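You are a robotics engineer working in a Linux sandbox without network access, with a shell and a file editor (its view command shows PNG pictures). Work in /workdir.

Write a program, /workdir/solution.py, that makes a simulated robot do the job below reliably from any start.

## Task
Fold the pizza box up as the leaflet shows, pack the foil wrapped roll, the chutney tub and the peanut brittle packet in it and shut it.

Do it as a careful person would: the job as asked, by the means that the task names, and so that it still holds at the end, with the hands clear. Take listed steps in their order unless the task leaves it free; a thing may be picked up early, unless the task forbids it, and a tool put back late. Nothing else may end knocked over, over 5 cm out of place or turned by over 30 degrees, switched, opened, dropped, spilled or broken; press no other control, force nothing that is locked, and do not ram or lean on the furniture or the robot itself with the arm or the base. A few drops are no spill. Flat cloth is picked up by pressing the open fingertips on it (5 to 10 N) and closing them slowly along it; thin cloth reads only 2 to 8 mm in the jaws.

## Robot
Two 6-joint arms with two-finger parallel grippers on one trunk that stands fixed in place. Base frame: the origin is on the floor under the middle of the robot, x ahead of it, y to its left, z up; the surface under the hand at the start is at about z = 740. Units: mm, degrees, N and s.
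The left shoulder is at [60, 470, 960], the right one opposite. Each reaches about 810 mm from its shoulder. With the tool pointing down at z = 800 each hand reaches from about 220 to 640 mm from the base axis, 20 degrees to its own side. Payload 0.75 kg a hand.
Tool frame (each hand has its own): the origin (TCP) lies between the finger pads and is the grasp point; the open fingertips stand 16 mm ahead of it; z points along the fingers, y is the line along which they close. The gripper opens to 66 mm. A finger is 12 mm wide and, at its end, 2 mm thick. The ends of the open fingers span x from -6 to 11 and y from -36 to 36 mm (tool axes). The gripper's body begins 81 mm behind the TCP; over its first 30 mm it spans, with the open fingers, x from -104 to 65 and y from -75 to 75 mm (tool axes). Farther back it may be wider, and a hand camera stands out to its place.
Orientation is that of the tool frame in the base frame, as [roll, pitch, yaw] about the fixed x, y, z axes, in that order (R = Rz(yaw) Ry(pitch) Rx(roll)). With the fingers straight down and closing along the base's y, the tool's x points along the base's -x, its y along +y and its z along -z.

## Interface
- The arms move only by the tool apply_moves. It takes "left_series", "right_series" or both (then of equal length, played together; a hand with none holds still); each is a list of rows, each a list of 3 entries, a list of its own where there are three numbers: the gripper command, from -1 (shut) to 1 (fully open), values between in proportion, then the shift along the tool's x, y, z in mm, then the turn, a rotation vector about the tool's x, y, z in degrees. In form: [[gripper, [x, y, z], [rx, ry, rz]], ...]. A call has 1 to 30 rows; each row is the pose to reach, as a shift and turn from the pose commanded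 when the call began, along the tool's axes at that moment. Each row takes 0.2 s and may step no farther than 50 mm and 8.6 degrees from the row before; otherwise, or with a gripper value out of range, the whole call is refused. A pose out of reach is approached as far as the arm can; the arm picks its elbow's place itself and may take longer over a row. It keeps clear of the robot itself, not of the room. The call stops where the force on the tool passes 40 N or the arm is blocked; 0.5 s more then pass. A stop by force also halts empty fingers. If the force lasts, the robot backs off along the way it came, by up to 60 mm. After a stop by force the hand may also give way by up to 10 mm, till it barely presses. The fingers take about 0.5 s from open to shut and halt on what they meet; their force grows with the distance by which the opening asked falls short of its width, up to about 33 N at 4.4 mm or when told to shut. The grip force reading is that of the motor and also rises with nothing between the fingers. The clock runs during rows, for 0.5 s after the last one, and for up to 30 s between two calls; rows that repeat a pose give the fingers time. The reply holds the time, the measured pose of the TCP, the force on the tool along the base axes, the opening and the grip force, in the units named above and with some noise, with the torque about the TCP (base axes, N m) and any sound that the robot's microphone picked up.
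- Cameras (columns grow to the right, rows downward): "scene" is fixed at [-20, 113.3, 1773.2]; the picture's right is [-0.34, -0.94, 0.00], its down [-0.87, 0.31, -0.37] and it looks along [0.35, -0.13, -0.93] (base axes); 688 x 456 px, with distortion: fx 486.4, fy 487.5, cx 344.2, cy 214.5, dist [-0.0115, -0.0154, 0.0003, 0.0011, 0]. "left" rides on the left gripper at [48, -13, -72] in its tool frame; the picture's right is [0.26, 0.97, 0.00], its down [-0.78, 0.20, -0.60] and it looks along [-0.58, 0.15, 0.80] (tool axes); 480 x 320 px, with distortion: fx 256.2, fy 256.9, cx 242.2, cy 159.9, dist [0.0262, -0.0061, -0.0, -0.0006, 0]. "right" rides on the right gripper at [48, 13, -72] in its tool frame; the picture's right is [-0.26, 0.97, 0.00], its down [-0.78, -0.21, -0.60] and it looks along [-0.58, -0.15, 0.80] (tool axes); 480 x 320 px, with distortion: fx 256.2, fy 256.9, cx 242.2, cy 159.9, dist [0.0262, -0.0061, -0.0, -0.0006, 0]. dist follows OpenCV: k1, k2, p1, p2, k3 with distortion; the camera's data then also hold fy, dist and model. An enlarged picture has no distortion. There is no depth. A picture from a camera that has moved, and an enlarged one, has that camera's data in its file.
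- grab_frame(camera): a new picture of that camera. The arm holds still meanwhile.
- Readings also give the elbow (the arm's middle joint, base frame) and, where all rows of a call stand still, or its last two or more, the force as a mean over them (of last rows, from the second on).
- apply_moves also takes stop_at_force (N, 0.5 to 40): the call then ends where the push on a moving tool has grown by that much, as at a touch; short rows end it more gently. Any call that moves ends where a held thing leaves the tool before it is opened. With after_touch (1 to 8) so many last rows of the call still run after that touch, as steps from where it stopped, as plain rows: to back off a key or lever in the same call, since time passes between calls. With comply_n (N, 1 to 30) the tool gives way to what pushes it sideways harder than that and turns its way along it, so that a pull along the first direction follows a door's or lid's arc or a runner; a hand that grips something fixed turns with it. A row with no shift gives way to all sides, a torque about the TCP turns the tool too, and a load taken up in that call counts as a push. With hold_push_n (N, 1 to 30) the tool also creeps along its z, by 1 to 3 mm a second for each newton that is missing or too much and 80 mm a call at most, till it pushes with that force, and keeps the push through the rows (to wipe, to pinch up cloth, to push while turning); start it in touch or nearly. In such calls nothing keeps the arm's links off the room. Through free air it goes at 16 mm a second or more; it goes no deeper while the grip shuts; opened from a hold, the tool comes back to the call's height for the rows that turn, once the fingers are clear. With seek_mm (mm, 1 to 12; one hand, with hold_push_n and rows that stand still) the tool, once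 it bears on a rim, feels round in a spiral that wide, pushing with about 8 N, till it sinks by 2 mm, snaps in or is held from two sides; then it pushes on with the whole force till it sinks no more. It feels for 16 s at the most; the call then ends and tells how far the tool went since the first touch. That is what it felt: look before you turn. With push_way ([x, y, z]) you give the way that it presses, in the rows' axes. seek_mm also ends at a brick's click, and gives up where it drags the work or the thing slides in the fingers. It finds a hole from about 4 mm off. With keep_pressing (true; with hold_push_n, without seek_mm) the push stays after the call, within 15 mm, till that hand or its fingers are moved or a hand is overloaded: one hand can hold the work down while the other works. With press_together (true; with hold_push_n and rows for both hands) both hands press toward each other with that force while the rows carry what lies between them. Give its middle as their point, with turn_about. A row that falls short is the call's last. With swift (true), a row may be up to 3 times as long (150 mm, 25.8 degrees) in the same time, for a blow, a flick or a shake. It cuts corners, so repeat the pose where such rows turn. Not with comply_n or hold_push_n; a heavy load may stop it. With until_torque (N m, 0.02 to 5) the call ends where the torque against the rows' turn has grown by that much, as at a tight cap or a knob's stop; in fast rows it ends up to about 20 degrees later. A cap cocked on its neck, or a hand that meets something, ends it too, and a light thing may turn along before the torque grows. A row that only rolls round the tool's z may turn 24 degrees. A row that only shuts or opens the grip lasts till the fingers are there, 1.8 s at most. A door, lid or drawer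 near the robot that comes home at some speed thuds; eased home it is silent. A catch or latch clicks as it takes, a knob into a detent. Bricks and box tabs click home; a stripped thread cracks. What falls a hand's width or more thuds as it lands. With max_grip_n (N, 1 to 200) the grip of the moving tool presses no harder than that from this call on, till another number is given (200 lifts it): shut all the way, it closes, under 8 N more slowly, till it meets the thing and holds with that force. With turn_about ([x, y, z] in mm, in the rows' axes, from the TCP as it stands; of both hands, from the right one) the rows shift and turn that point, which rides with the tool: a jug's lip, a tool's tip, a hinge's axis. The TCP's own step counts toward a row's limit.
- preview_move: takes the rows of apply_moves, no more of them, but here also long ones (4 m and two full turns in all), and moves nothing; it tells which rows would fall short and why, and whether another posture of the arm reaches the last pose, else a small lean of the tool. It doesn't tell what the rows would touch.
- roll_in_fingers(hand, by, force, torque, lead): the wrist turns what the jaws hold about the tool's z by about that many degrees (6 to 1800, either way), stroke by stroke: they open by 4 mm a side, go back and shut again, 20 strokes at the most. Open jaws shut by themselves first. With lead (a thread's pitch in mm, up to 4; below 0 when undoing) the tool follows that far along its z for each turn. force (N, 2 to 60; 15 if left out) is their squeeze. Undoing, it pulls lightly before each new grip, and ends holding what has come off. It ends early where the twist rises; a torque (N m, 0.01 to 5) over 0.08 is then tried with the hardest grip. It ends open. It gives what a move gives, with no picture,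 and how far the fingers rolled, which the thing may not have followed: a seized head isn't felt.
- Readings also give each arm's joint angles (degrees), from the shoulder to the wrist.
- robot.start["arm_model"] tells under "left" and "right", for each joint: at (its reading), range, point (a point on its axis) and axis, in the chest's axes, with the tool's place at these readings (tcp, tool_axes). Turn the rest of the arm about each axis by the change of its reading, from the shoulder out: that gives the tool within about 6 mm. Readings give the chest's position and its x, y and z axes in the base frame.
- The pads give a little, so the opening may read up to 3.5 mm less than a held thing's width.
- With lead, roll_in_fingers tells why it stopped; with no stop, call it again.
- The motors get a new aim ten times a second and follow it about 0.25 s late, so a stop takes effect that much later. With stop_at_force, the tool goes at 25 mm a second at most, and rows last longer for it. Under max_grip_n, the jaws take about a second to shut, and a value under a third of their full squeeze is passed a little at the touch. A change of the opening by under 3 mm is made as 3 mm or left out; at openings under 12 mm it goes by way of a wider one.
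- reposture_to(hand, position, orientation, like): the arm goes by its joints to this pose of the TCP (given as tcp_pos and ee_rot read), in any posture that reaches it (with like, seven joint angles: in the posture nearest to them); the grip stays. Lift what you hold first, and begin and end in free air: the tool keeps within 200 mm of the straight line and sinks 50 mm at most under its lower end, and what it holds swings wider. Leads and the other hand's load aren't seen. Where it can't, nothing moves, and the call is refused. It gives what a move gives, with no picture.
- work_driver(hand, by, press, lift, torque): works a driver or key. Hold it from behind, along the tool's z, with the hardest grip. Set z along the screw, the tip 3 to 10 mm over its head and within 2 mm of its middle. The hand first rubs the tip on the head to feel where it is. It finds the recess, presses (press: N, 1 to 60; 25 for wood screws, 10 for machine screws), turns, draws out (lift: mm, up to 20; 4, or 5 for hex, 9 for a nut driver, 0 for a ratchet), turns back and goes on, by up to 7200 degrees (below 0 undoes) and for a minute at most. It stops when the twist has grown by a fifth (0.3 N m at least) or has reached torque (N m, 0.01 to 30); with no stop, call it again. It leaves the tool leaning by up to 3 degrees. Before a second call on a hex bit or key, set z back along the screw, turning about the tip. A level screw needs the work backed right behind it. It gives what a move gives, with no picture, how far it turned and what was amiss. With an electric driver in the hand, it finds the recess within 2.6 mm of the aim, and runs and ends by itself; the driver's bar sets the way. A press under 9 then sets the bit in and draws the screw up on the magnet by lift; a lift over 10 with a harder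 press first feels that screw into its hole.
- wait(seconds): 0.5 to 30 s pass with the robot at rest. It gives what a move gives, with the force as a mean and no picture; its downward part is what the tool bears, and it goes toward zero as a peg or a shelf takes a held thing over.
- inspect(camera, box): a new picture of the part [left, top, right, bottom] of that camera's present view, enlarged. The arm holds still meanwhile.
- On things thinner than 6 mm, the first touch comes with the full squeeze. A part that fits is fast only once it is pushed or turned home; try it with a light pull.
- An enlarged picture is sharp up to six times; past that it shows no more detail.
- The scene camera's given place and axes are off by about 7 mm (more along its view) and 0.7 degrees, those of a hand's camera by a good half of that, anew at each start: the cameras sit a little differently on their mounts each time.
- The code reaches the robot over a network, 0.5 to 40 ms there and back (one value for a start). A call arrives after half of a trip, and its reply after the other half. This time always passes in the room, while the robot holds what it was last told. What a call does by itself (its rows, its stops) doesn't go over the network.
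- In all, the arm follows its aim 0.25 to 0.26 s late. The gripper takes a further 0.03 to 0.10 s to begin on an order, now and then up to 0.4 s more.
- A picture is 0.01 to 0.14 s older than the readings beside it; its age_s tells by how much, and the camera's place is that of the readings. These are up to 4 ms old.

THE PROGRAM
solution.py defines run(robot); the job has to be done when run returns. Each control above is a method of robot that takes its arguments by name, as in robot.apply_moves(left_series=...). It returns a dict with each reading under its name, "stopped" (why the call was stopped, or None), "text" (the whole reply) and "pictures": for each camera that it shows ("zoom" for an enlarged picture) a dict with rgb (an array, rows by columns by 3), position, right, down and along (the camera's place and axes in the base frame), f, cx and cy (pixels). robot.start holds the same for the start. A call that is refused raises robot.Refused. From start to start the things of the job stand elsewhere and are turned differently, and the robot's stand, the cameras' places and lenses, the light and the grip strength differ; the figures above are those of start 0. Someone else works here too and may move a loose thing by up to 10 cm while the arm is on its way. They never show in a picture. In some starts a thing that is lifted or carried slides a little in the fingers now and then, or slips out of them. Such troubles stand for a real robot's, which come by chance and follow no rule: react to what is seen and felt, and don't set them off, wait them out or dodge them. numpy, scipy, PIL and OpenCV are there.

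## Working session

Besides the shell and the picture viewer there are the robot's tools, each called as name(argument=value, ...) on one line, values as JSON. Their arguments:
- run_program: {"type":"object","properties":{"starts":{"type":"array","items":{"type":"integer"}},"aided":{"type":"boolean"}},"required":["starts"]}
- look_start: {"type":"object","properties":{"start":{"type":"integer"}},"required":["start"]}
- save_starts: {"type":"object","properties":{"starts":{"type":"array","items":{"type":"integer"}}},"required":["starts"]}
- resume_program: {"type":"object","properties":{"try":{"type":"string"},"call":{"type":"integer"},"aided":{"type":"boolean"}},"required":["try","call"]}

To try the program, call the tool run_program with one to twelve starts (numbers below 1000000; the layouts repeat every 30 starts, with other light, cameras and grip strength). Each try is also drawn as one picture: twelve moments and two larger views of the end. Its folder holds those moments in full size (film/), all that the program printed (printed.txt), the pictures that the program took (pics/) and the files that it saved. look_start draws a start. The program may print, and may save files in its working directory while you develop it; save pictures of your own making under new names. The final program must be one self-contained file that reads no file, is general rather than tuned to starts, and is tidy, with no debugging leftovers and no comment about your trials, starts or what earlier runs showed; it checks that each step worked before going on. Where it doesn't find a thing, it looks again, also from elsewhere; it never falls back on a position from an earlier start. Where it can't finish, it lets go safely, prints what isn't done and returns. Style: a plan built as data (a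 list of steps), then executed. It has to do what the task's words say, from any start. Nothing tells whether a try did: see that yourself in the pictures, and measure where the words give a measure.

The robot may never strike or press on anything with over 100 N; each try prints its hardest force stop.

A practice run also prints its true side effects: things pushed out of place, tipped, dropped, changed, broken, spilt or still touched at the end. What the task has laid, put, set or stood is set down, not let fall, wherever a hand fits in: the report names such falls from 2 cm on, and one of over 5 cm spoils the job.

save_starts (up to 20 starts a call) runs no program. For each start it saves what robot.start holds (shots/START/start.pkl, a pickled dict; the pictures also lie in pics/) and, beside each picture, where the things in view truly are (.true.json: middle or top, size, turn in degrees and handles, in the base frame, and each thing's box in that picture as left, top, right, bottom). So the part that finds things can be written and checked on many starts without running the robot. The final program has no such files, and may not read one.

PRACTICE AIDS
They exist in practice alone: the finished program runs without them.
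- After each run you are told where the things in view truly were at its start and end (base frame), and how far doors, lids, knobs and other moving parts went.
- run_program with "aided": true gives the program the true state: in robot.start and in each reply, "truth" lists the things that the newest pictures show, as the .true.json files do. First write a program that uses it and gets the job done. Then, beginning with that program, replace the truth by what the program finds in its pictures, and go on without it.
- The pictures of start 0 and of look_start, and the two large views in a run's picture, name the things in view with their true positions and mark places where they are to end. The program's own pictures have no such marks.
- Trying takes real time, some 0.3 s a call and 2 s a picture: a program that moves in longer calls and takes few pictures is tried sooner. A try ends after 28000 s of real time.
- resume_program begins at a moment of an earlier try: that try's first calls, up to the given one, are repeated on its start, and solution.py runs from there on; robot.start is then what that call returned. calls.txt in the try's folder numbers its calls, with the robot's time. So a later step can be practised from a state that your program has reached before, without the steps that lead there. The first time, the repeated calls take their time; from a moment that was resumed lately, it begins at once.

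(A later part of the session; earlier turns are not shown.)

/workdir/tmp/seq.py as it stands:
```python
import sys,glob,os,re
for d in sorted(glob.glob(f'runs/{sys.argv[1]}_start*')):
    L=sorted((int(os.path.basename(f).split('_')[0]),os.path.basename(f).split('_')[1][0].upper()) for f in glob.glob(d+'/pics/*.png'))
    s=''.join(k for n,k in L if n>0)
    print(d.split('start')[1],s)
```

run_program(starts=[162,163,164,165,166,167,168,169,170,171,172,173])

```text
start 162: the program ran to its end; ended at 1831 s after 869 calls; force stops 2, the hardest at 40 N; side effects: none; picture: runs/128_start162/film.png
truly, at the start (base frame, mm): pizza box middle [351.0, -114.0, 741.0], turned 169.0 degrees; foil wrapped roll middle [561.0, 99.0, 752.0], turned -66.0 degrees; pizza box inside top [350.0, -116.0, 743.0], turned 169.0 degrees; chutney tub middle [433.0, 130.0, 752.0], turned 48.0 degrees; peanut brittle packet middle [314.0, 213.0, 749.0], turned 140.0 degrees; pizza box back wall middle [328.0, -224.0, 741.0], turned to -0.0 degrees (shut 90.0, open 0.0); pizza box left side middle [456.0, -135.0, 741.0], turned to -0.0 degrees (shut 90.0, open 0.0); pizza box left back ear middle [433.0, -245.0, 741.0], turned to 0.0 degrees (shut 90.0, open 0.0); pizza box right side middle [246.0, -93.0, 741.0], turned to -0.0 degrees (shut 90.0, open 0.0); pizza box right back ear middle [224.0, -202.0, 741.0], turned to 0.0 degrees (shut 90.0, open 0.0); pizza box lid middle [307.0, -329.0, 741.0], turned to 0.0 degrees (shut 90.0, open 0.0); pizza box front wall middle [373.0, -4.0, 741.0], turned to -0.0 degrees (shut 90.0, open 0.0); pizza box inner wall middle [384.0, 52.0, 741.0], turned to -0.0 degrees (shut 90.0, open 0.0); pizza box left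 lid wing middle [401.0, -351.0, 741.0], turned to 0.0 degrees (shut 90.0, open 0.0); pizza box left front ear middle [478.0, -25.0, 741.0], turned to -0.0 degrees (shut 90.0, open 0.0); pizza box wall top middle [379.0, 24.0, 741.0], turned to -0.0 degrees (shut 90.0, open 0.0)
truly, at the end (base frame, mm): pizza box middle [368.0, 43.0, 741.0], turned 179.0 degrees; pizza box wall top middle [370.0, 126.0, 792.0], turned to 93.0 degrees (shut 90.0, open 0.0); pizza box front wall middle [370.0, 130.0, 767.0], turned to 89.5 degrees (shut 90.0, open 0.0)
truly, parts that move: pizza box back wall turns from 90 (shut) to 0 (open) degrees: -0 at the start, -1.2 to 90.5 on the way, 88 at the end; pizza box left side turns from 90 (shut) to 0 (open) degrees: -0 at the start, -0 to 141.2 on the way, 89.6 at the end; pizza box left back ear turns from 90 (shut) to 0 (open) degrees: 0 at the start, -13.6 to 144.8 on the way, 89.5 at the end; pizza box right side turns from 90 (shut) to 0 (open) degrees: -0 at the start, -0 to 141.5 on the way, 89.6 at the end; pizza box right back ear turns from 90 (shut) to 0 (open) degrees: 0 at the start, -14.3 to 145.9 on the way, 89.5 at the end; pizza box lid turns from 90 (shut) to 0 (open) degrees: 0 at the start, -0.2 to 92.8 on the way, 92.8 at the end; pizza box front wall turns from 90 (shut) to 0 (open) degrees: -0 at the start, -0.2 to 90.6 on the way, 89.5 at the end; pizza box inner wall turns from 90 (shut) to 0 (open) degrees: -0 at the start, -0 to 142.1 on the way, 87.5 at the end
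The box is folded, packed and shut.

start 163: the program ran to its end; ended at 1952 s after 899 calls; force stops 1, the hardest at 40 N; side effects: none; picture: runs/128_start163/film.png
truly, at the start (base frame, mm): pizza box middle [279.0, -183.0, 741.0], turned -154.0 degrees; foil wrapped roll middle [420.0, 125.0, 752.0], turned -85.0 degrees; pizza box inside top [280.0, -184.0, 743.0], turned -154.0 degrees; chutney tub middle [400.0, 248.0, 752.0], turned 36.0 degrees; peanut brittle packet middle [286.0, 116.0, 749.0], turned -137.0 degrees; pizza box left side middle [376.0, -135.0, 741.0], turned to -0.0 degrees (shut 90.0, open 0.0); pizza box left front ear middle [326.0, -34.0, 741.0], turned to -0.0 degrees (shut 90.0, open 0.0); pizza box front wall middle [230.0, -82.0, 741.0], turned to -0.0 degrees (shut 90.0, open 0.0); pizza box wall top middle [217.0, -56.0, 741.0], turned to -0.0 degrees (shut 90.0, open 0.0); pizza box inner wall middle [205.0, -30.0, 741.0], turned to -0.0 degrees (shut 90.0, open 0.0); pizza box left back ear middle [425.0, -236.0, 741.0], turned to 0.0 degrees (shut 90.0, open 0.0); pizza box back wall middle [329.0, -283.0, 741.0], turned to -0.0 degrees (shut 90.0, open 0.0); pizza box right side middle [183.0, -230.0, 741.0], turned to 0.0 degrees (shut 90.0, open 0.0); pizza box right back ear middle [233.0, -330.0, 741.0], turned to 0.0 degrees (shut 90.0, open 0.0); pizza box left lid wing middle [464.0, -340.0, 741.0], turned to 0.0 degrees (shut 90.0, open 0.0); pizza box lid middle [376.0, -379.0, 741.0], turned to 0.0 degrees (shut 90.0, open 0.0)
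truly, at the end (base frame, mm): pizza box middle [377.0, 46.0, 741.0], turned -179.0 degrees; leaflet middle [619.0, -355.0, 873.0], turned -91.0 degrees; pizza box wall top middle [376.0, 129.0, 792.0], turned to 93.7 degrees (shut 90.0, open 0.0)
truly, parts that move: pizza box left side turns from 90 (shut) to 0 (open) degrees: -0 at the start, -0 to 139.8 on the way, 89.6 at the end; pizza box left front ear turns from 90 (shut) to 0 (open) degrees: -0 at the start, -10.7 to 143.6 on the way, 89.6 at the end; pizza box front wall turns from 90 (shut) to 0 (open) degrees: -0 at the start, -0.3 to 90.6 on the way, 89.5 at the end; pizza box wall top turns from 90 (shut) to 0 (open) degrees: -0 at the start, -0.8 to 93.7 on the way, 93.7 at the end; pizza box inner wall turns from 90 (shut) to 0 (open) degrees: -0 at the start, -0 to 146.7 on the way, 86.8 at the end; pizza box left back ear turns from 90 (shut) to 0 (open) degrees: 0 at the start, -10.7 to 145 on the way, 89.6 at the end; pizza box back wall turns from 90 (shut) to 0 (open) degrees: -0 at the start, -1.4 to 90.5 on the way, 87.5 at the end; pizza box right side turns from 90 (shut) to 0 (open) degrees: 0 at the start, 0 to 141 on the way, 89.6 at the end
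The box is folded, packed and shut.

start 164: the program ran to its end; ended at 1877 s after 853 calls; force stops 0; side effects: none; picture: runs/128_start164/film.png
truly, at the start (base frame, mm): pizza box middle [410.0, -250.0, 741.0], turned -150.0 degrees; foil wrapped roll middle [494.0, 48.0, 752.0], turned -174.0 degrees; pizza box inside top [410.0, -251.0, 743.0], turned -150.0 degrees; chutney tub middle [293.0, -22.0, 752.0], turned 48.0 degrees; peanut brittle packet middle [476.0, 177.0, 749.0], turned -72.0 degrees; pizza box front wall middle [354.0, -152.0, 741.0], turned to -0.0 degrees (shut 90.0, open 0.0); pizza box right side middle [316.0, -303.0, 741.0], turned to -0.0 degrees (shut 90.0, open 0.0); pizza box right front ear middle [261.0, -205.0, 741.0], turned to -0.0 degrees (shut 90.0, open 0.0); pizza box wall top middle [340.0, -127.0, 741.0], turned to -0.0 degrees (shut 90.0, open 0.0); pizza box inner wall middle [326.0, -102.0, 741.0], turned to -0.0 degrees (shut 90.0, open 0.0); pizza box left side middle [503.0, -196.0, 741.0], turned to -0.0 degrees (shut 90.0, open 0.0); pizza box left front ear middle [447.0, -99.0, 741.0], turned to -0.0 degrees (shut 90.0, open 0.0); pizza box back wall middle [465.0, -347.0, 741.0], turned to -0.0 degrees (shut 90.0, open 0.0); pizza box right back ear middle [372.0, -400.0, 741.0], turned to 0.0 degrees (shut 90.0, open 0.0); pizza box left back ear middle [558.0, -294.0, 741.0], turned to 0.0 degrees (shut 90.0, open 0.0); pizza box lid middle [518.0, -440.0, 741.0], turned to 0.0 degrees (shut 90.0, open 0.0)
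truly, at the end (base frame, mm): pizza box middle [379.0, 42.0, 741.0], turned 179.0 degrees; pizza box wall top middle [381.0, 125.0, 793.0], turned to 90.3 degrees (shut 90.0, open 0.0); pizza box right front ear middle [328.0, 126.0, 767.0], turned to 89.6 degrees (shut 90.0, open 0.0); pizza box front wall middle [381.0, 129.0, 767.0], turned to 89.5 degrees (shut 90.0, open 0.0)
truly, parts that move: pizza box front wall turns from 90 (shut) to 0 (open) degrees: -0 at the start, -0.2 to 90.6 on the way, 89.5 at the end; pizza box right side turns from 90 (shut) to 0 (open) degrees: -0 at the start, -0 to 139 on the way, 89.3 at the end; pizza box right front ear turns from 90 (shut) to 0 (open) degrees: -0 at the start, -9.1 to 144.4 on the way, 89.6 at the end; pizza box wall top turns from 90 (shut) to 0 (open) degrees: -0 at the start, -0.4 to 94.2 on the way, 90.3 at the end; pizza box inner wall turns from 90 (shut) to 0 (open) degrees: -0 at the start, -0 to 140.7 on the way, 90.2 at the end; pizza box left side turns from 90 (shut) to 0 (open) degrees: -0 at the start, -0 to 142.8 on the way, 89.3 at the end; pizza box left front ear turns from 90 (shut) to 0 (open) degrees: -0 at the start, -18.1 to 143.2 on the way, 89.6 at the end; pizza box back wall turns from 90 (shut) to 0 (open) degrees: -0 at the start, -1.2 to 90.5 on the way, 87.6 at the end
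The box is folded, packed and shut.

start 165: the program ran to its end; ended at 1819 s after 867 calls; force stops 0; side effects: none; picture: runs/128_start165/film.png
truly, at the start (base frame, mm): pizza box middle [326.0, -214.0, 741.0], turned 176.0 degrees; foil wrapped roll middle [442.0, 170.0, 752.0], turned -71.0 degrees; pizza box inside top [326.0, -216.0, 743.0], turned 176.0 degrees; chutney tub middle [386.0, 30.0, 752.0], turned -7.0 degrees; peanut brittle packet middle [248.0, 192.0, 749.0], turned -26.0 degrees; pizza box left side middle [433.0, -221.0, 741.0], turned to -0.0 degrees (shut 90.0, open 0.0); pizza box front wall middle [334.0, -102.0, 741.0], turned to -0.0 degrees (shut 90.0, open 0.0); pizza box left front ear middle [441.0, -109.0, 741.0], turned to -0.0 degrees (shut 90.0, open 0.0); pizza box back wall middle [319.0, -326.0, 741.0], turned to -0.0 degrees (shut 90.0, open 0.0); pizza box wall top middle [336.0, -73.0, 741.0], turned to -0.0 degrees (shut 90.0, open 0.0); pizza box left back ear middle [426.0, -333.0, 741.0], turned to 0.0 degrees (shut 90.0, open 0.0); pizza box right side middle [220.0, -207.0, 741.0], turned to -0.0 degrees (shut 90.0, open 0.0); pizza box inner wall middle [337.0, -45.0, 741.0], turned to -0.0 degrees (shut 90.0, open 0.0); pizza box right front ear middle [227.0, -95.0, 741.0], turned to -0.0 degrees (shut 90.0, open 0.0); leaflet middle [626.0, -267.0, 873.0], turned -99.0 degrees; pizza box right back ear middle [212.0, -319.0, 741.0], turned to 0.0 degrees (shut 90.0, open 0.0)
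truly, at the end (base frame, mm): pizza box middle [373.0, 42.0, 741.0], turned 179.0 degrees; pizza box wall top middle [374.0, 125.0, 792.0], turned to 92.4 degrees (shut 90.0, open 0.0); pizza box front wall middle [374.0, 129.0, 767.0], turned to 89.5 degrees (shut 90.0, open 0.0)
truly, parts that move: pizza box left side turns from 90 (shut) to 0 (open) degrees: -0 at the start, -0 to 141.2 on the way, 89.5 at the end; pizza box front wall turns from 90 (shut) to 0 (open) degrees: -0 at the start, -0.3 to 90.6 on the way, 89.5 at the end; pizza box left front ear turns from 90 (shut) to 0 (open) degrees: -0 at the start, -13.7 to 145.3 on the way, 89.6 at the end; pizza box back wall turns from 90 (shut) to 0 (open) degrees: -0 at the start, -1 to 90.5 on the way, 87.5 at the end; pizza box wall top turns from 90 (shut) to 0 (open) degrees: -0 at the start, -2.2 to 93.7 on the way, 92.4 at the end; pizza box left back ear turns from 90 (shut) to 0 (open) degrees: 0 at the start, -13.6 to 145.9 on the way, 89.6 at the end; pizza box right side turns from 90 (shut) to 0 (open) degrees: -0 at the start, -0 to 139.9 on the way, 89.5 at the end; pizza box inner wall turns from 90 (shut) to 0 (open) degrees: -0 at the start, -0 to 136.8 on the way, 88.1 at the end
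The box is folded, packed and shut.

start 166: the program ran to its end; ended at 1764 s after 819 calls; force stops 2, the hardest at 44 N; side effects: none; picture: runs/128_start166/film.png
truly, at the start (base frame, mm): pizza box middle [300.0, -158.0, 741.0], turned 169.0 degrees; foil wrapped roll middle [477.0, 59.0, 752.0], turned -162.0 degrees; pizza box inside top [299.0, -159.0, 743.0], turned 169.0 degrees; chutney tub middle [277.0, 141.0, 752.0], turned -104.0 degrees; peanut brittle packet middle [492.0, 228.0, 749.0], turned 106.0 degrees; pizza box left side middle [405.0, -178.0, 741.0], turned to -0.0 degrees (shut 90.0, open 0.0); pizza box back wall middle [278.0, -268.0, 741.0], turned to -0.0 degrees (shut 90.0, open 0.0); pizza box inner wall middle [332.0, 9.0, 741.0], turned to -0.0 degrees (shut 90.0, open 0.0); pizza box right side middle [195.0, -137.0, 741.0], turned to -0.0 degrees (shut 90.0, open 0.0); pizza box front wall middle [321.0, -47.0, 741.0], turned to -0.0 degrees (shut 90.0, open 0.0); pizza box left back ear middle [383.0, -288.0, 741.0], turned to 0.0 degrees (shut 90.0, open 0.0); pizza box wall top middle [327.0, -19.0, 741.0], turned to -0.0 degrees (shut 90.0, open 0.0); pizza box right back ear middle [173.0, -247.0, 741.0], turned to 0.0 degrees (shut 90.0, open 0.0); pizza box left front ear middle [426.0, -68.0, 741.0], turned to -0.0 degrees (shut 90.0, open 0.0); pizza box right front ear middle [216.0, -27.0, 741.0], turned to -0.0 degrees (shut 90.0, open 0.0); pizza box lid middle [258.0, -373.0, 741.0], turned to 0.0 degrees (shut 90.0, open 0.0)
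truly, at the end (base frame, mm): pizza box middle [375.0, 53.0, 741.0], turned 179.0 degrees; pizza box wall top middle [376.0, 136.0, 792.0], turned to 92.2 degrees (shut 90.0, open 0.0); pizza box right front ear middle [324.0, 137.0, 767.0], turned to 89.6 degrees (shut 90.0, open 0.0); pizza box front wall middle [376.0, 139.0, 767.0], turned to 89.5 degrees (shut 90.0, open 0.0); pizza box inner wall middle [376.0, 133.0, 767.0], turned to 88.2 degrees (shut 90.0, open 0.0); pizza box lid flap middle [376.0, 128.0, 768.0], turned to 84.6 degrees (shut 90.0, open 0.0)
truly, parts that move: pizza box left side turns from 90 (shut) to 0 (open) degrees: -0 at the start, -0 to 140.4 on the way, 89.5 at the end; pizza box back wall turns from 90 (shut) to 0 (open) degrees: -0 at the start, -1.1 to 90.5 on the way, 88.2 at the end; pizza box inner wall turns from 90 (shut) to 0 (open) degrees: -0 at the start, -0 to 141.2 on the way, 88.2 at the end; pizza box right side turns from 90 (shut) to 0 (open) degrees: -0 at the start, -0 to 138.8 on the way, 89.5 at the end; pizza box front wall turns from 90 (shut) to 0 (open) degrees: -0 at the start, -0.2 to 90.6 on the way, 89.5 at the end; pizza box left back ear turns from 90 (shut) to 0 (open) degrees: 0 at the start, -11.9 to 142.6 on the way, 89.5 at the end; pizza box wall top turns from 90 (shut) to 0 (open) degrees: -0 at the start, -0.5 to 92.3 on the way, 92.2 at the end; pizza box right back ear turns from 90 (shut) to 0 (open) degrees: 0 at the start, -8.6 to 146.4 on the way, 89.5 at the end
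The box is folded, packed and shut.

start 167: the program ran to its end; ended at 1991 s after 913 calls; force stops 1, the hardest at 40 N; side effects: none; picture: runs/128_start167/film.png
truly, at the start (base frame, mm): pizza box middle [390.0, -135.0, 741.0], turned 153.0 degrees; foil wrapped roll middle [608.0, 164.0, 752.0], turned 8.0 degrees; pizza box inside top [389.0, -136.0, 743.0], turned 153.0 degrees; chutney tub middle [403.0, 207.0, 752.0], turned -120.0 degrees; peanut brittle packet middle [313.0, 93.0, 749.0], turned -36.0 degrees; pizza box right front ear middle [345.0, 14.0, 741.0], turned to -0.0 degrees (shut 90.0, open 0.0); pizza box right side middle [294.0, -86.0, 741.0], turned to -0.0 degrees (shut 90.0, open 0.0); pizza box right back ear middle [244.0, -186.0, 741.0], turned to 0.0 degrees (shut 90.0, open 0.0); pizza box inner wall middle [466.0, 17.0, 741.0], turned to -0.0 degrees (shut 90.0, open 0.0); pizza box wall top middle [454.0, -9.0, 741.0], turned to -0.0 degrees (shut 90.0, open 0.0); pizza box front wall middle [441.0, -34.0, 741.0], turned to -0.0 degrees (shut 90.0, open 0.0); pizza box back wall middle [340.0, -235.0, 741.0], turned to -0.0 degrees (shut 90.0, open 0.0); pizza box right lid wing middle [203.0, -290.0, 741.0], turned to 0.0 degrees (shut 90.0, open 0.0); pizza box left side middle [486.0, -183.0, 741.0], turned to -0.0 degrees (shut 90.0, open 0.0); pizza box lid middle [291.0, -330.0, 741.0], turned to -0.0 degrees (shut 90.0, open 0.0); pizza box left back ear middle [435.0, -283.0, 741.0], turned to 0.0 degrees (shut 90.0, open 0.0)
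truly, at the end (base frame, mm): pizza box wall top middle [373.0, 128.0, 792.0], turned to 92.2 degrees (shut 90.0, open 0.0); pizza box right front ear middle [320.0, 128.0, 767.0], turned to 89.6 degrees (shut 90.0, open 0.0); pizza box front wall middle [373.0, 131.0, 767.0], turned to 89.5 degrees (shut 90.0, open 0.0)
truly, parts that move: pizza box right front ear turns from 90 (shut) to 0 (open) degrees: -0 at the start, -11.4 to 143.9 on the way, 89.6 at the end; pizza box right side turns from 90 (shut) to 0 (open) degrees: -0 at the start, -0 to 140.1 on the way, 89.5 at the end; pizza box right back ear turns from 90 (shut) to 0 (open) degrees: 0 at the start, -11.3 to 146.2 on the way, 89.7 at the end; pizza box inner wall turns from 90 (shut) to 0 (open) degrees: -0 at the start, -0 to 144.2 on the way, 88.3 at the end; pizza box wall top turns from 90 (shut) to 0 (open) degrees: -0 at the start, -1.1 to 92.2 on the way, 92.2 at the end; pizza box front wall turns from 90 (shut) to 0 (open) degrees: -0 at the start, -0.3 to 90.6 on the way, 89.5 at the end; pizza box back wall turns from 90 (shut) to 0 (open) degrees: -0 at the start, -1.3 to 90.5 on the way, 87.6 at the end; pizza box right lid wing turns from 90 (shut) to 0 (open) degrees: 0 at the start, 0 to 157.2 on the way, 89.7 at the end
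The box is folded, packed and shut.

start 168: the program ran to its end; ended at 2016 s after 952 calls; force stops 1, the hardest at 40 N; side effects: none; picture: runs/128_start168/film.png
truly, at the start (base frame, mm): pizza box middle [249.0, -238.0, 741.0], turned 170.0 degrees; foil wrapped roll middle [535.0, 38.0, 752.0], turned 145.0 degrees; pizza box inside top [249.0, -240.0, 743.0], turned 170.0 degrees; chutney tub middle [449.0, -65.0, 752.0], turned -12.0 degrees; peanut brittle packet middle [262.0, 76.0, 749.0], turned -91.0 degrees; pizza box inner wall middle [279.0, -71.0, 741.0], turned to -0.0 degrees (shut 90.0, open 0.0); pizza box wall top middle [274.0, -99.0, 741.0], turned to -0.0 degrees (shut 90.0, open 0.0); pizza box left back ear middle [335.0, -367.0, 741.0], turned to 0.0 degrees (shut 90.0, open 0.0); pizza box front wall middle [269.0, -128.0, 741.0], turned to -0.0 degrees (shut 90.0, open 0.0); leaflet middle [661.0, -312.0, 873.0], turned -73.0 degrees; pizza box left lid wing middle [305.0, -474.0, 741.0], turned to 0.0 degrees (shut 90.0, open 0.0); pizza box left front ear middle [374.0, -146.0, 741.0], turned to -0.0 degrees (shut 90.0, open 0.0); pizza box left side middle [354.0, -257.0, 741.0], turned to -0.0 degrees (shut 90.0, open 0.0); pizza box back wall middle [229.0, -349.0, 741.0], turned to -0.0 degrees (shut 90.0, open 0.0); pizza box lid middle [211.0, -454.0, 741.0], turned to 0.0 degrees (shut 90.0, open 0.0); pizza box lid flap middle [193.0, -555.0, 741.0], turned to 0.0 degrees (shut 90.0, open 0.0)
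truly, at the end (base frame, mm): pizza box middle [368.0, 50.0, 741.0], turned -179.0 degrees; pizza box wall top middle [367.0, 134.0, 792.0], turned to 92.1 degrees (shut 90.0, open 0.0); pizza box right front ear middle [314.0, 133.0, 767.0], turned to 89.6 degrees (shut 90.0, open 0.0); pizza box front wall middle [367.0, 137.0, 767.0], turned to 89.5 degrees (shut 90.0, open 0.0)
truly, parts that move: pizza box inner wall turns from 90 (shut) to 0 (open) degrees: -0 at the start, -0 to 139.1 on the way, 88.4 at the end; pizza box wall top turns from 90 (shut) to 0 (open) degrees: -0 at the start, -1 to 93.9 on the way, 92.1 at the end; pizza box left back ear turns from 90 (shut) to 0 (open) degrees: 0 at the start, -14.2 to 143.2 on the way, 89.6 at the end; pizza box front wall turns from 90 (shut) to 0 (open) degrees: -0 at the start, -0.2 to 90.6 on the way, 89.5 at the end; pizza box left lid wing turns from 90 (shut) to 0 (open) degrees: 0 at the start, 0 to 156 on the way, 91.1 at the end; pizza box left front ear turns from 90 (shut) to 0 (open) degrees: -0 at the start, -14.3 to 147 on the way, 89.6 at the end; pizza box left side turns from 90 (shut) to 0 (open) degrees: -0 at the start, -0 to 141.5 on the way, 89.5 at the end; pizza box back wall turns from 90 (shut) to 0 (open) degrees: -0 at the start, -1.2 to 90.5 on the way, 87.5 at the end
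The box is folded, packed and shut.

start 169: the program ran to its end; ended at 1759 s after 820 calls; force stops 0; side effects: none; picture: runs/128_start169/film.png
truly, at the start (base frame, mm): pizza box middle [368.0, -287.0, 741.0], turned 170.0 degrees; foil wrapped roll middle [445.0, 5.0, 752.0], turned -2.0 degrees; pizza box inside top [367.0, -289.0, 743.0], turned 170.0 degrees; chutney tub middle [433.0, 195.0, 752.0], turned 159.0 degrees; peanut brittle packet middle [304.0, 11.0, 749.0], turned -35.0 degrees; pizza box right side middle [262.0, -268.0, 741.0], turned to -0.0 degrees (shut 90.0, open 0.0); pizza box back wall middle [348.0, -397.0, 741.0], turned to -0.0 degrees (shut 90.0, open 0.0); pizza box left side middle [473.0, -306.0, 741.0], turned to -0.0 degrees (shut 90.0, open 0.0); pizza box front wall middle [387.0, -176.0, 741.0], turned to -0.0 degrees (shut 90.0, open 0.0); pizza box right front ear middle [282.0, -157.0, 741.0], turned to -0.0 degrees (shut 90.0, open 0.0); pizza box left back ear middle [453.0, -416.0, 741.0], turned to 0.0 degrees (shut 90.0, open 0.0); pizza box wall top middle [393.0, -148.0, 741.0], turned to -0.0 degrees (shut 90.0, open 0.0); pizza box inner wall middle [398.0, -120.0, 741.0], turned to -0.0 degrees (shut 90.0, open 0.0); pizza box left front ear middle [493.0, -195.0, 741.0], turned to -0.0 degrees (shut 90.0, open 0.0); pizza box lid middle [329.0, -503.0, 741.0], turned to 0.0 degrees (shut 90.0, open 0.0); pizza box right lid wing middle [233.0, -489.0, 741.0], turned to 0.0 degrees (shut 90.0, open 0.0)
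truly, at the end (base frame, mm): pizza box middle [370.0, 48.0, 741.0], turned -179.0 degrees; pizza box wall top middle [369.0, 132.0, 792.0], turned to 92.9 degrees (shut 90.0, open 0.0); pizza box right front ear middle [316.0, 131.0, 767.0], turned to 89.6 degrees (shut 90.0, open 0.0); pizza box front wall middle [369.0, 135.0, 767.0], turned to 89.5 degrees (shut 90.0, open 0.0)
truly, parts that move: pizza box right side turns from 90 (shut) to 0 (open) degrees: -0 at the start, -0 to 139.2 on the way, 89.6 at the end; pizza box back wall turns from 90 (shut) to 0 (open) degrees: -0 at the start, -1.2 to 90.5 on the way, 87.5 at the end; pizza box left side turns from 90 (shut) to 0 (open) degrees: -0 at the start, -0 to 139.2 on the way, 89.6 at the end; pizza box front wall turns from 90 (shut) to 0 (open) degrees: -0 at the start, -0.2 to 90.6 on the way, 89.5 at the end; pizza box right front ear turns from 90 (shut) to 0 (open) degrees: -0 at the start, -9.5 to 144.2 on the way, 89.6 at the end; pizza box left back ear turns from 90 (shut) to 0 (open) degrees: 0 at the start, -9.5 to 147.2 on the way, 89.4 at the end; pizza box wall top turns from 90 (shut) to 0 (open) degrees: -0 at the start, -0.6 to 93.9 on the way, 92.9 at the end; pizza box inner wall turns from 90 (shut) to 0 (open) degrees: -0 at the start, -0 to 139.5 on the way, 87.6 at the end
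The box is folded, packed and shut.

start 170: the program ran to its end; ended at 1827 s after 850 calls; force stops 0; side effects: none; picture: runs/128_start170/film.png
truly, at the start (base frame, mm): pizza box middle [410.0, -189.0, 741.0], turned 170.0 degrees; foil wrapped roll middle [364.0, 114.0, 752.0], turned -62.0 degrees; pizza box inside top [410.0, -191.0, 743.0], turned 170.0 degrees; chutney tub middle [270.0, 116.0, 752.0], turned -24.0 degrees; peanut brittle packet middle [470.0, 147.0, 749.0], turned 8.0 degrees; pizza box left back ear middle [497.0, -318.0, 741.0], turned to 0.0 degrees (shut 90.0, open 0.0); pizza box back wall middle [391.0, -300.0, 741.0], turned to -0.0 degrees (shut 90.0, open 0.0); pizza box left side middle [516.0, -207.0, 741.0], turned to -0.0 degrees (shut 90.0, open 0.0); pizza box left lid wing middle [467.0, -425.0, 741.0], turned to 0.0 degrees (shut 90.0, open 0.0); pizza box lid middle [373.0, -405.0, 741.0], turned to 0.0 degrees (shut 90.0, open 0.0); pizza box right back ear middle [286.0, -281.0, 741.0], turned to 0.0 degrees (shut 90.0, open 0.0); pizza box right side middle [305.0, -171.0, 741.0], turned to -0.0 degrees (shut 90.0, open 0.0); pizza box right lid wing middle [277.0, -392.0, 741.0], turned to 0.0 degrees (shut 90.0, open 0.0); pizza box left front ear middle [535.0, -97.0, 741.0], turned to -0.0 degrees (shut 90.0, open 0.0); pizza box front wall middle [430.0, -78.0, 741.0], turned to -0.0 degrees (shut 90.0, open 0.0); pizza box lid flap middle [355.0, -506.0, 741.0], turned to 0.0 degrees (shut 90.0, open 0.0)
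truly, at the end (base frame, mm): pizza box middle [375.0, 46.0, 741.0], turned -180.0 degrees; pizza box wall top middle [375.0, 130.0, 792.0], turned to 93.7 degrees (shut 90.0, open 0.0); pizza box front wall middle [375.0, 133.0, 767.0], turned to 89.5 degrees (shut 90.0, open 0.0)
truly, parts that move: pizza box left back ear turns from 90 (shut) to 0 (open) degrees: 0 at the start, -16.8 to 144.6 on the way, 89.7 at the end; pizza box back wall turns from 90 (shut) to 0 (open) degrees: -0 at the start, -1.2 to 90.5 on the way, 87.5 at the end; pizza box left side turns from 90 (shut) to 0 (open) degrees: -0 at the start, -0 to 142.4 on the way, 89.7 at the end; pizza box left lid wing turns from 90 (shut) to 0 (open) degrees: 0 at the start, 0 to 155.2 on the way, 90.7 at the end; pizza box lid turns from 90 (shut) to 0 (open) degrees: 0 at the start, -0.2 to 92.9 on the way, 92.9 at the end; pizza box right back ear turns from 90 (shut) to 0 (open) degrees: 0 at the start, -11 to 147.3 on the way, 89.7 at the end; pizza box right side turns from 90 (shut) to 0 (open) degrees: -0 at the start, -0 to 139.9 on the way, 89.7 at the end; pizza box right lid wing turns from 90 (shut) to 0 (open) degrees: 0 at the start, 0 to 150.1 on the way, 87.9 at the end
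The box is folded, packed and shut.

start 171: the program ran to its end; ended at 2114 s after 930 calls; force stops 0; side effects: none; picture: runs/128_start171/film.png
truly, at the start (base frame, mm): pizza box middle [455.0, -211.0, 741.0], turned 150.0 degrees; foil wrapped roll middle [615.0, 104.0, 752.0], turned -63.0 degrees; pizza box inside top [454.0, -213.0, 743.0], turned 150.0 degrees; chutney tub middle [504.0, 83.0, 752.0], turned 119.0 degrees; peanut brittle packet middle [387.0, 126.0, 749.0], turned -120.0 degrees; pizza box right side middle [362.0, -157.0, 741.0], turned to -0.0 degrees (shut 90.0, open 0.0); pizza box right front ear middle [419.0, -60.0, 741.0], turned to -0.0 degrees (shut 90.0, open 0.0); pizza box right back ear middle [306.0, -254.0, 741.0], turned to 0.0 degrees (shut 90.0, open 0.0); pizza box back wall middle [398.0, -308.0, 741.0], turned to -0.0 degrees (shut 90.0, open 0.0); pizza box right lid wing middle [259.0, -355.0, 741.0], turned to 0.0 degrees (shut 90.0, open 0.0); pizza box inner wall middle [540.0, -65.0, 741.0], turned to -0.0 degrees (shut 90.0, open 0.0); pizza box front wall middle [511.0, -114.0, 741.0], turned to -0.0 degrees (shut 90.0, open 0.0); pizza box wall top middle [526.0, -89.0, 741.0], turned to -0.0 degrees (shut 90.0, open 0.0); pizza box lid middle [344.0, -401.0, 741.0], turned to 0.0 degrees (shut 90.0, open 0.0); pizza box left side middle [547.0, -265.0, 741.0], turned to -0.0 degrees (shut 90.0, open 0.0); pizza box left back ear middle [491.0, -362.0, 741.0], turned to 0.0 degrees (shut 90.0, open 0.0)
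truly, at the end (base frame, mm): pizza box middle [372.0, 47.0, 741.0], turned -180.0 degrees; pizza box wall top middle [372.0, 131.0, 792.0], turned to 92.3 degrees (shut 90.0, open 0.0); pizza box front wall middle [372.0, 134.0, 767.0], turned to 89.5 degrees (shut 90.0, open 0.0)
truly, parts that move: pizza box right side turns from 90 (shut) to 0 (open) degrees: -0 at the start, -0 to 137.7 on the way, 89.5 at the end; pizza box right front ear turns from 90 (shut) to 0 (open) degrees: -0 at the start, -6.4 to 143.4 on the way, 89.6 at the end; pizza box right back ear turns from 90 (shut) to 0 (open) degrees: 0 at the start, -6.3 to 146.7 on the way, 89.7 at the end; pizza box back wall turns from 90 (shut) to 0 (open) degrees: -0 at the start, -1 to 90.5 on the way, 87.5 at the end; pizza box right lid wing turns from 90 (shut) to 0 (open) degrees: 0 at the start, 0 to 156.2 on the way, 89.5 at the end; pizza box inner wall turns from 90 (shut) to 0 (open) degrees: -0 at the start, -0 to 140.6 on the way, 88.1 at the end; pizza box front wall turns from 90 (shut) to 0 (open) degrees: -0 at the start, -0.2 to 90.6 on the way, 89.5 at the end; pizza box wall top turns from 90 (shut) to 0 (open) degrees: -0 at the start, -0.6 to 93.9 on the way, 92.3 at the end
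The box is folded, packed and shut.

start 172: the program ran to its end; ended at 1902 s after 878 calls; force stops 0; side effects: none; picture: runs/128_start172/film.png
truly, at the start (base frame, mm): pizza box middle [350.0, -183.0, 741.0], turned -170.0 degrees; foil wrapped roll middle [442.0, 111.0, 752.0], turned 55.0 degrees; pizza box inside top [350.0, -185.0, 743.0], turned -170.0 degrees; chutney tub middle [325.0, 107.0, 752.0], turned 16.0 degrees; peanut brittle packet middle [276.0, 205.0, 749.0], turned -27.0 degrees; pizza box left side middle [455.0, -165.0, 741.0], turned to -0.0 degrees (shut 90.0, open 0.0); pizza box front wall middle [331.0, -72.0, 741.0], turned to -0.0 degrees (shut 90.0, open 0.0); pizza box back wall middle [369.0, -294.0, 741.0], turned to -0.0 degrees (shut 90.0, open 0.0); pizza box right side middle [244.0, -201.0, 741.0], turned to -0.0 degrees (shut 90.0, open 0.0); pizza box left back ear middle [474.0, -275.0, 741.0], turned to 0.0 degrees (shut 90.0, open 0.0); pizza box left front ear middle [436.0, -54.0, 741.0], turned to -0.0 degrees (shut 90.0, open 0.0); pizza box wall top middle [326.0, -44.0, 741.0], turned to -0.0 degrees (shut 90.0, open 0.0); pizza box inner wall middle [321.0, -16.0, 741.0], turned to -0.0 degrees (shut 90.0, open 0.0); pizza box right back ear middle [263.0, -311.0, 741.0], turned to 0.0 degrees (shut 90.0, open 0.0); pizza box right front ear middle [225.0, -90.0, 741.0], turned to -0.0 degrees (shut 90.0, open 0.0); leaflet middle [641.0, -224.0, 873.0], turned -79.0 degrees
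truly, at the end (base frame, mm): pizza box wall top middle [371.0, 130.0, 792.0], turned to 91.6 degrees (shut 90.0, open 0.0); pizza box front wall middle [371.0, 133.0, 767.0], turned to 89.5 degrees (shut 90.0, open 0.0)
truly, parts that move: pizza box left side turns from 90 (shut) to 0 (open) degrees: -0 at the start, -0 to 140.9 on the way, 89.5 at the end; pizza box front wall turns from 90 (shut) to 0 (open) degrees: -0 at the start, -0.2 to 90.6 on the way, 89.5 at the end; pizza box back wall turns from 90 (shut) to 0 (open) degrees: -0 at the start, -1.1 to 90.5 on the way, 88.1 at the end; pizza box right side turns from 90 (shut) to 0 (open) degrees: -0 at the start, -0 to 139.4 on the way, 89.5 at the end; pizza box left back ear turns from 90 (shut) to 0 (open) degrees: 0 at the start, -13.1 to 145.5 on the way, 89.5 at the end; pizza box left front ear turns from 90 (shut) to 0 (open) degrees: -0 at the start, -13.1 to 144.1 on the way, 89.6 at the end; pizza box wall top turns from 90 (shut) to 0 (open) degrees: -0 at the start, -0.7 to 92 on the way, 91.6 at the end; pizza box inner wall turns from 90 (shut) to 0 (open) degrees: -0 at the start, -0 to 142 on the way, 88.9 at the end
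The box is folded, packed and shut.

start 173: the program ran to its end; ended at 1632 s after 760 calls; force stops 0; side effects: none; picture: runs/128_start173/film.png
truly, at the start (base frame, mm): pizza box middle [290.0, -130.0, 741.0], turned -175.0 degrees; foil wrapped roll middle [568.0, 60.0, 752.0], turned -70.0 degrees; pizza box inside top [290.0, -131.0, 743.0], turned -175.0 degrees; chutney tub middle [457.0, 94.0, 752.0], turned -70.0 degrees; peanut brittle packet middle [312.0, 273.0, 749.0], turned -179.0 degrees; pizza box left side middle [397.0, -120.0, 741.0], turned to -0.0 degrees (shut 90.0, open 0.0); pizza box left front ear middle [387.0, -8.0, 741.0], turned to -0.0 degrees (shut 90.0, open 0.0); pizza box front wall middle [280.0, -18.0, 741.0], turned to -0.0 degrees (shut 90.0, open 0.0); pizza box wall top middle [277.0, 11.0, 741.0], turned to -0.0 degrees (shut 90.0, open 0.0); pizza box inner wall middle [275.0, 39.0, 741.0], turned to -0.0 degrees (shut 90.0, open 0.0); pizza box left back ear middle [407.0, -231.0, 741.0], turned to 0.0 degrees (shut 90.0, open 0.0); pizza box back wall middle [300.0, -242.0, 741.0], turned to -0.0 degrees (shut 90.0, open 0.0); pizza box right side middle [183.0, -139.0, 741.0], turned to -0.0 degrees (shut 90.0, open 0.0); pizza box right front ear middle [173.0, -27.0, 741.0], turned to -0.0 degrees (shut 90.0, open 0.0); pizza box right back ear middle [194.0, -251.0, 741.0], turned to 0.0 degrees (shut 90.0, open 0.0); pizza box left lid wing middle [407.0, -343.0, 741.0], turned to 0.0 degrees (shut 90.0, open 0.0)
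truly, at the end (base frame, mm): pizza box wall top middle [375.0, 131.0, 792.0], turned to 94.3 degrees (shut 90.0, open 0.0); pizza box right front ear middle [323.0, 131.0, 767.0], turned to 89.6 degrees (shut 90.0, open 0.0); pizza box front wall middle [375.0, 134.0, 767.0], turned to 89.5 degrees (shut 90.0, open 0.0)
truly, parts that move: pizza box left side turns from 90 (shut) to 0 (open) degrees: -0 at the start, -0 to 141.9 on the way, 89.7 at the end; pizza box left front ear turns from 90 (shut) to 0 (open) degrees: -0 at the start, -15.6 to 146.6 on the way, 89.6 at the end; pizza box front wall turns from 90 (shut) to 0 (open) degrees: -0 at the start, -0.2 to 90.7 on the way, 89.5 at the end; pizza box wall top turns from 90 (shut) to 0 (open) degrees: -0 at the start, -0.6 to 94.3 on the way, 94.3 at the end; pizza box inner wall turns from 90 (shut) to 0 (open) degrees: -0 at the start, -0 to 140 on the way, 86.1 at the end; pizza box left back ear turns from 90 (shut) to 0 (open) degrees: 0 at the start, -15.4 to 144 on the way, 89.5 at the end; pizza box back wall turns from 90 (shut) to 0 (open) degrees: -0 at the start, -1.2 to 90.4 on the way, 87.6 at the end; pizza box right side turns from 90 (shut) to 0 (open) degrees: -0 at the start, -0 to 143.1 on the way, 89.7 at the end
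The box is folded, packed and shut.
```

```bash
cd /workdir; cat tmp/ends.py; python3 tmp/ends.py 128; python3 tmp/seq.py 128
```

```text
import sys,glob,cv2,numpy as np,os
run=sys.argv[1]; P=[];Q=[]
for d in sorted(glob.glob(f'runs/{run}_start*')):
    L=sorted(glob.glob(d+'/pics/*_left.png'),key=lambda f:int(os.path.basename(f).split('_')[0]))
    for out,f in((P,L[-2]),(Q,L[-1])):
        im=cv2.resize(cv2.imread(f),(390,260)); cv2.putText(im,d.split('start')[1],(4,20),0,.7,(255,255,255),2); out.append(im)
for name,A in(('packed',P),('shut',Q)):
    while len(A)%4: A.append(np.zeros_like(A[0]))
    cv2.imwrite(f'tmp/{name}.png',np.vstack([np.hstack(A[i:i+4]) for i in range(0,len(A),4)]))
162 SZLLLRRRZSLSSLSSLSZZLLLRRRZLZLZRZRZZRZZRZRZRZRZRZZRZZZZRZZLZZZLZZLZZLZSSSZZRZRZZRZRZRZZRZRZRZZRZZZZZZSLZLSLZLSLZLZZLZZ
163 SZLLLRRRZSLSSSLSZZZZLLLRRRZLZLZRZRZZRZZRZRZZRZZZRZZLZZZLZZLZZLZSSSZZRZRZZRZZRZRZRZRZZRZRZZRZZRZRZZRZZZZZZSLZLSLZLSLZLZZLZZ
164 SZLLLRRRZSLSSLSSLSZZZZLLLRRRZLZLZRZRZZRZRZRZZRZZRZZLZZZLZZLZZLZSSSZZRZRZZZRZRZRZRZZRZRZRZZRZZZZZZSLZLSLZLSLZSLLLZLZZLZZ
165 SZLLLRRRZSLLSSLSLSLLSLZLLLRRRZLZLZRZRZZRZRZRZZZRZZRZZLZZZLZZLZZLZSSLSLZZRZRZZRZZRZZRZRZRZZRZRZRZZRZZZZZZSLZLSLLZLSLLZLZZLZZ
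166 SZLLLRRRZSLSSLSSZZLLLRRRZLZLZRZRZZRZZRZRZZRZZRZZLZZZLZZLZZLZSSSZZRZRZZRZZRZRZZRZRZRZZRZRZZZRZZZZZSLZLSLZLSLZLZZLZZ
167 SZLLLRRRZSSLSSLSZZZZLLLRRRZLZLZRZRZRZZZRZRZRZRZRZRZZZRZZRZZLZZZLZZLZZLZSSSZZRZRZZRZRZRZZRZRZRZZRZZZZZZSLZSLLLZLSLZLSLZLZZLZZ
168 SZLLLRRRZSLSSLSSLZSLSZLLLRRRZLZLZZRZRZRZZZRZZRZRZRZZZRZZZRZZLZZZLZZLZZLZSSSZZRZZZZRZZRZRZRZZRZRZZRZRZRZZRZZZZZZSLZLSLZLSLLZLZZLZZ
169 SZLLLRRRZSLZSLSSLSSLSZZLLLRRRZLZLZRZRZZRZZRZRZZRZZRZZLZZZLZZLZZLZSSSZZRZRZZZRZRZRZZRZRZRZZRZZZZZZSLZLSLZLSLZLZZLZZ
170 SZLLLRRRZSLSSLSSLLSZZLLLRRRZLZZLZRZRZZRZRZRZZRZZRZZLZZZLZZLZZLZSSSZZRZRZZZRZRZRZRZRZZZRZRZRZZRZZZZZZSLZLSLZLSLZLZZLZZ
171 SZLLLRRRZSLLSLSLSLSLLSLZZZZLLLRRRZLZLZRZRZRZZZRZRZRZZRZZRZZLZZZLZZLZZLZSLSLSLZZRZRZZRZRZRZZRZRZRZZRZZZZZZSLLZLSLLZLSLLZLZZLZZ
172 SZLLLRRRZSLSSLZSLSSLSZZZLLLRRRZLZLZRZRZZRZZRZRZRZZRZZZRZZLZZZLZZLZZLZSSSZZRZRZZRZZRZRZRZRZZZRZRZRZZRZZZZZZSLZLSLZLSLZLZZLZZ
173 SZLLLRRRZSLSSLSSZLLLRRRZLZLZRZRZZRZRZRZRZZRZZRZZLZZZLZZLZZLZSSSZZRZRZZRZRZRZZRZRZRZZRZZZZZZSLZLSLZLSLZLZZLZZ
```

View /workdir/tmp/packed.png

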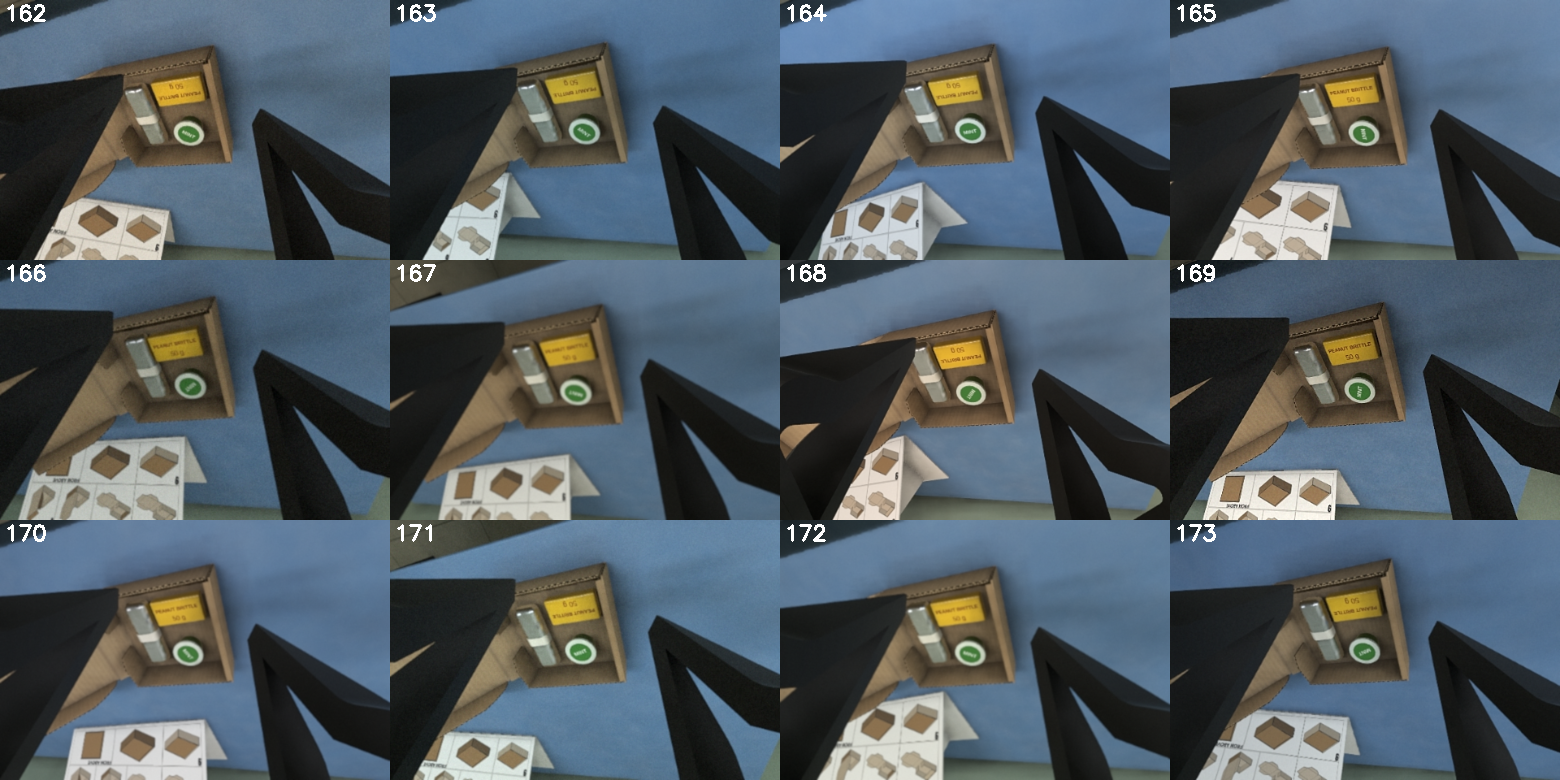

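View /workdir/tmp/shut.png

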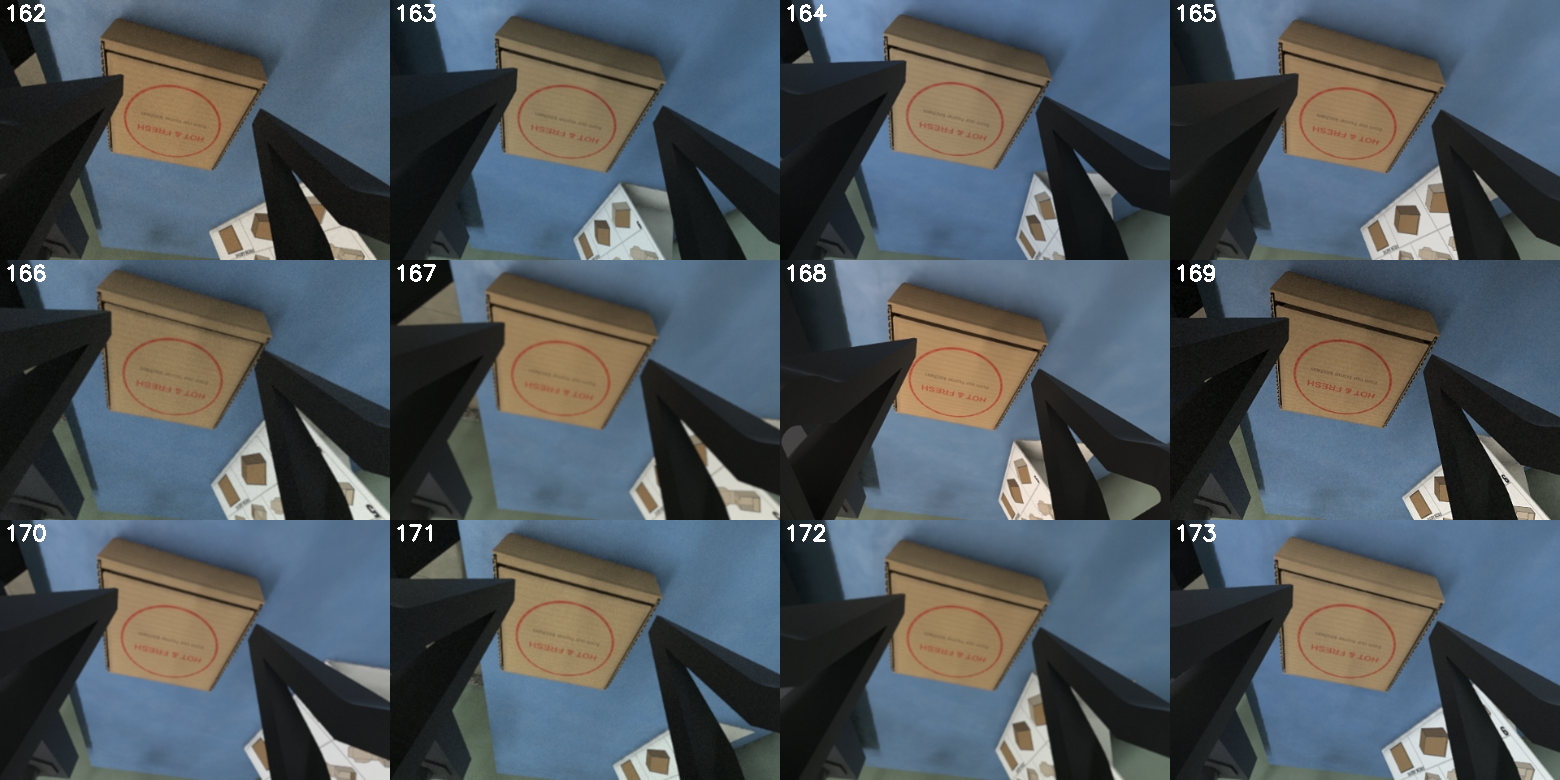

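View /workdir/runs/128_start166/film.png

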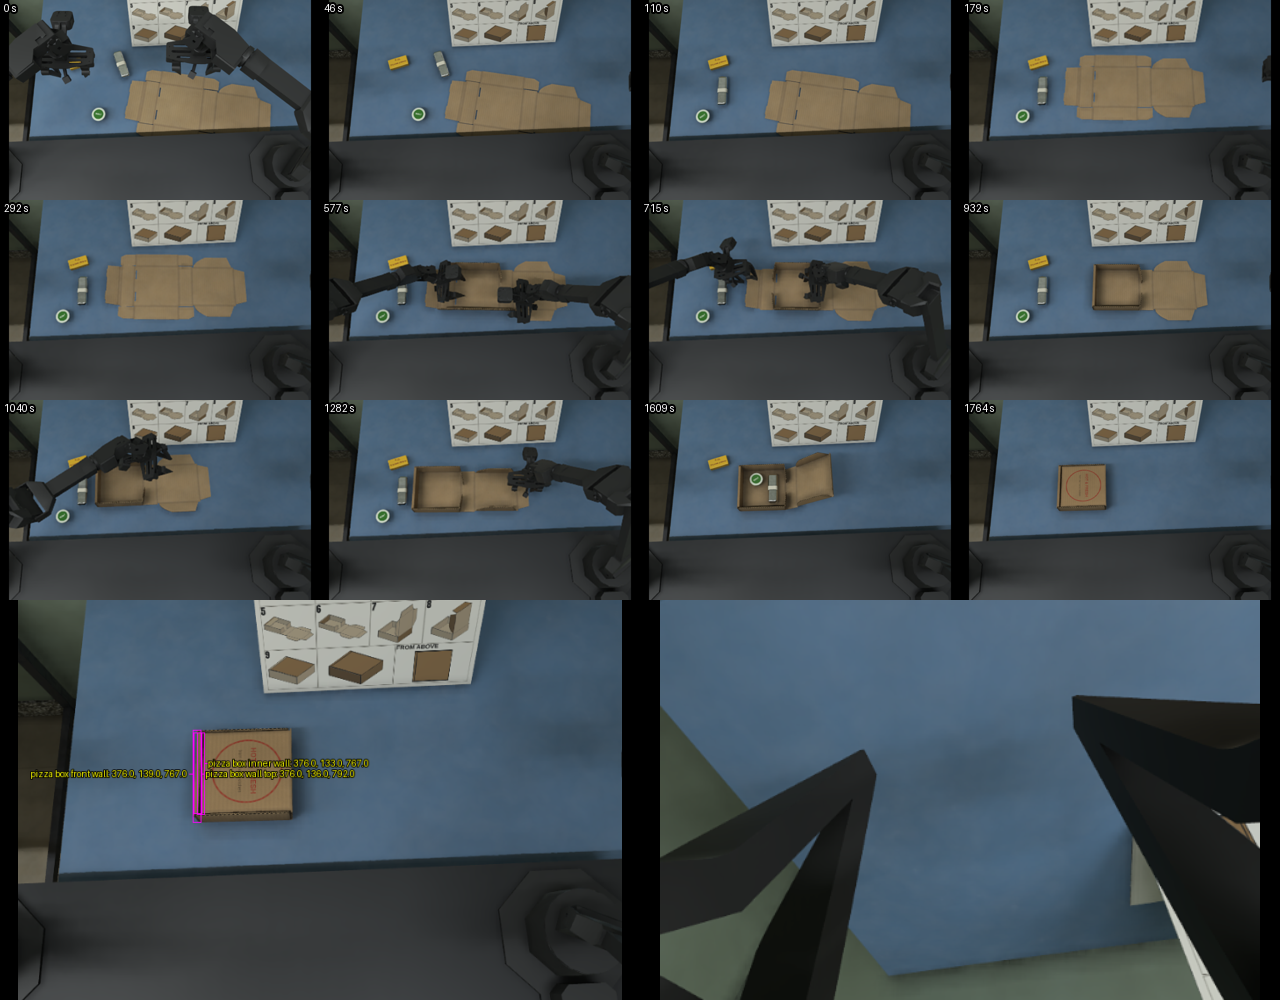

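```bash
cd /workdir && ls runs/128_start166 && head -5 runs/128_start166/calls.txt && for s in 162 163 166 167 168; do echo "== $s"; grep -inE "stop|force" runs/128_start$s/calls.txt | head -5 | cut -c1-200; done
```

```text
calls.txt
film
film.png
pics
printed.txt
solution.py
1 0.8 s reposture_to
2 1.5 s reposture_to
3 5.4 s apply_moves
4 5.4 s grab_frame
5 6.0 s inspect
== 162
== 163
== 166
== 167
== 168
```

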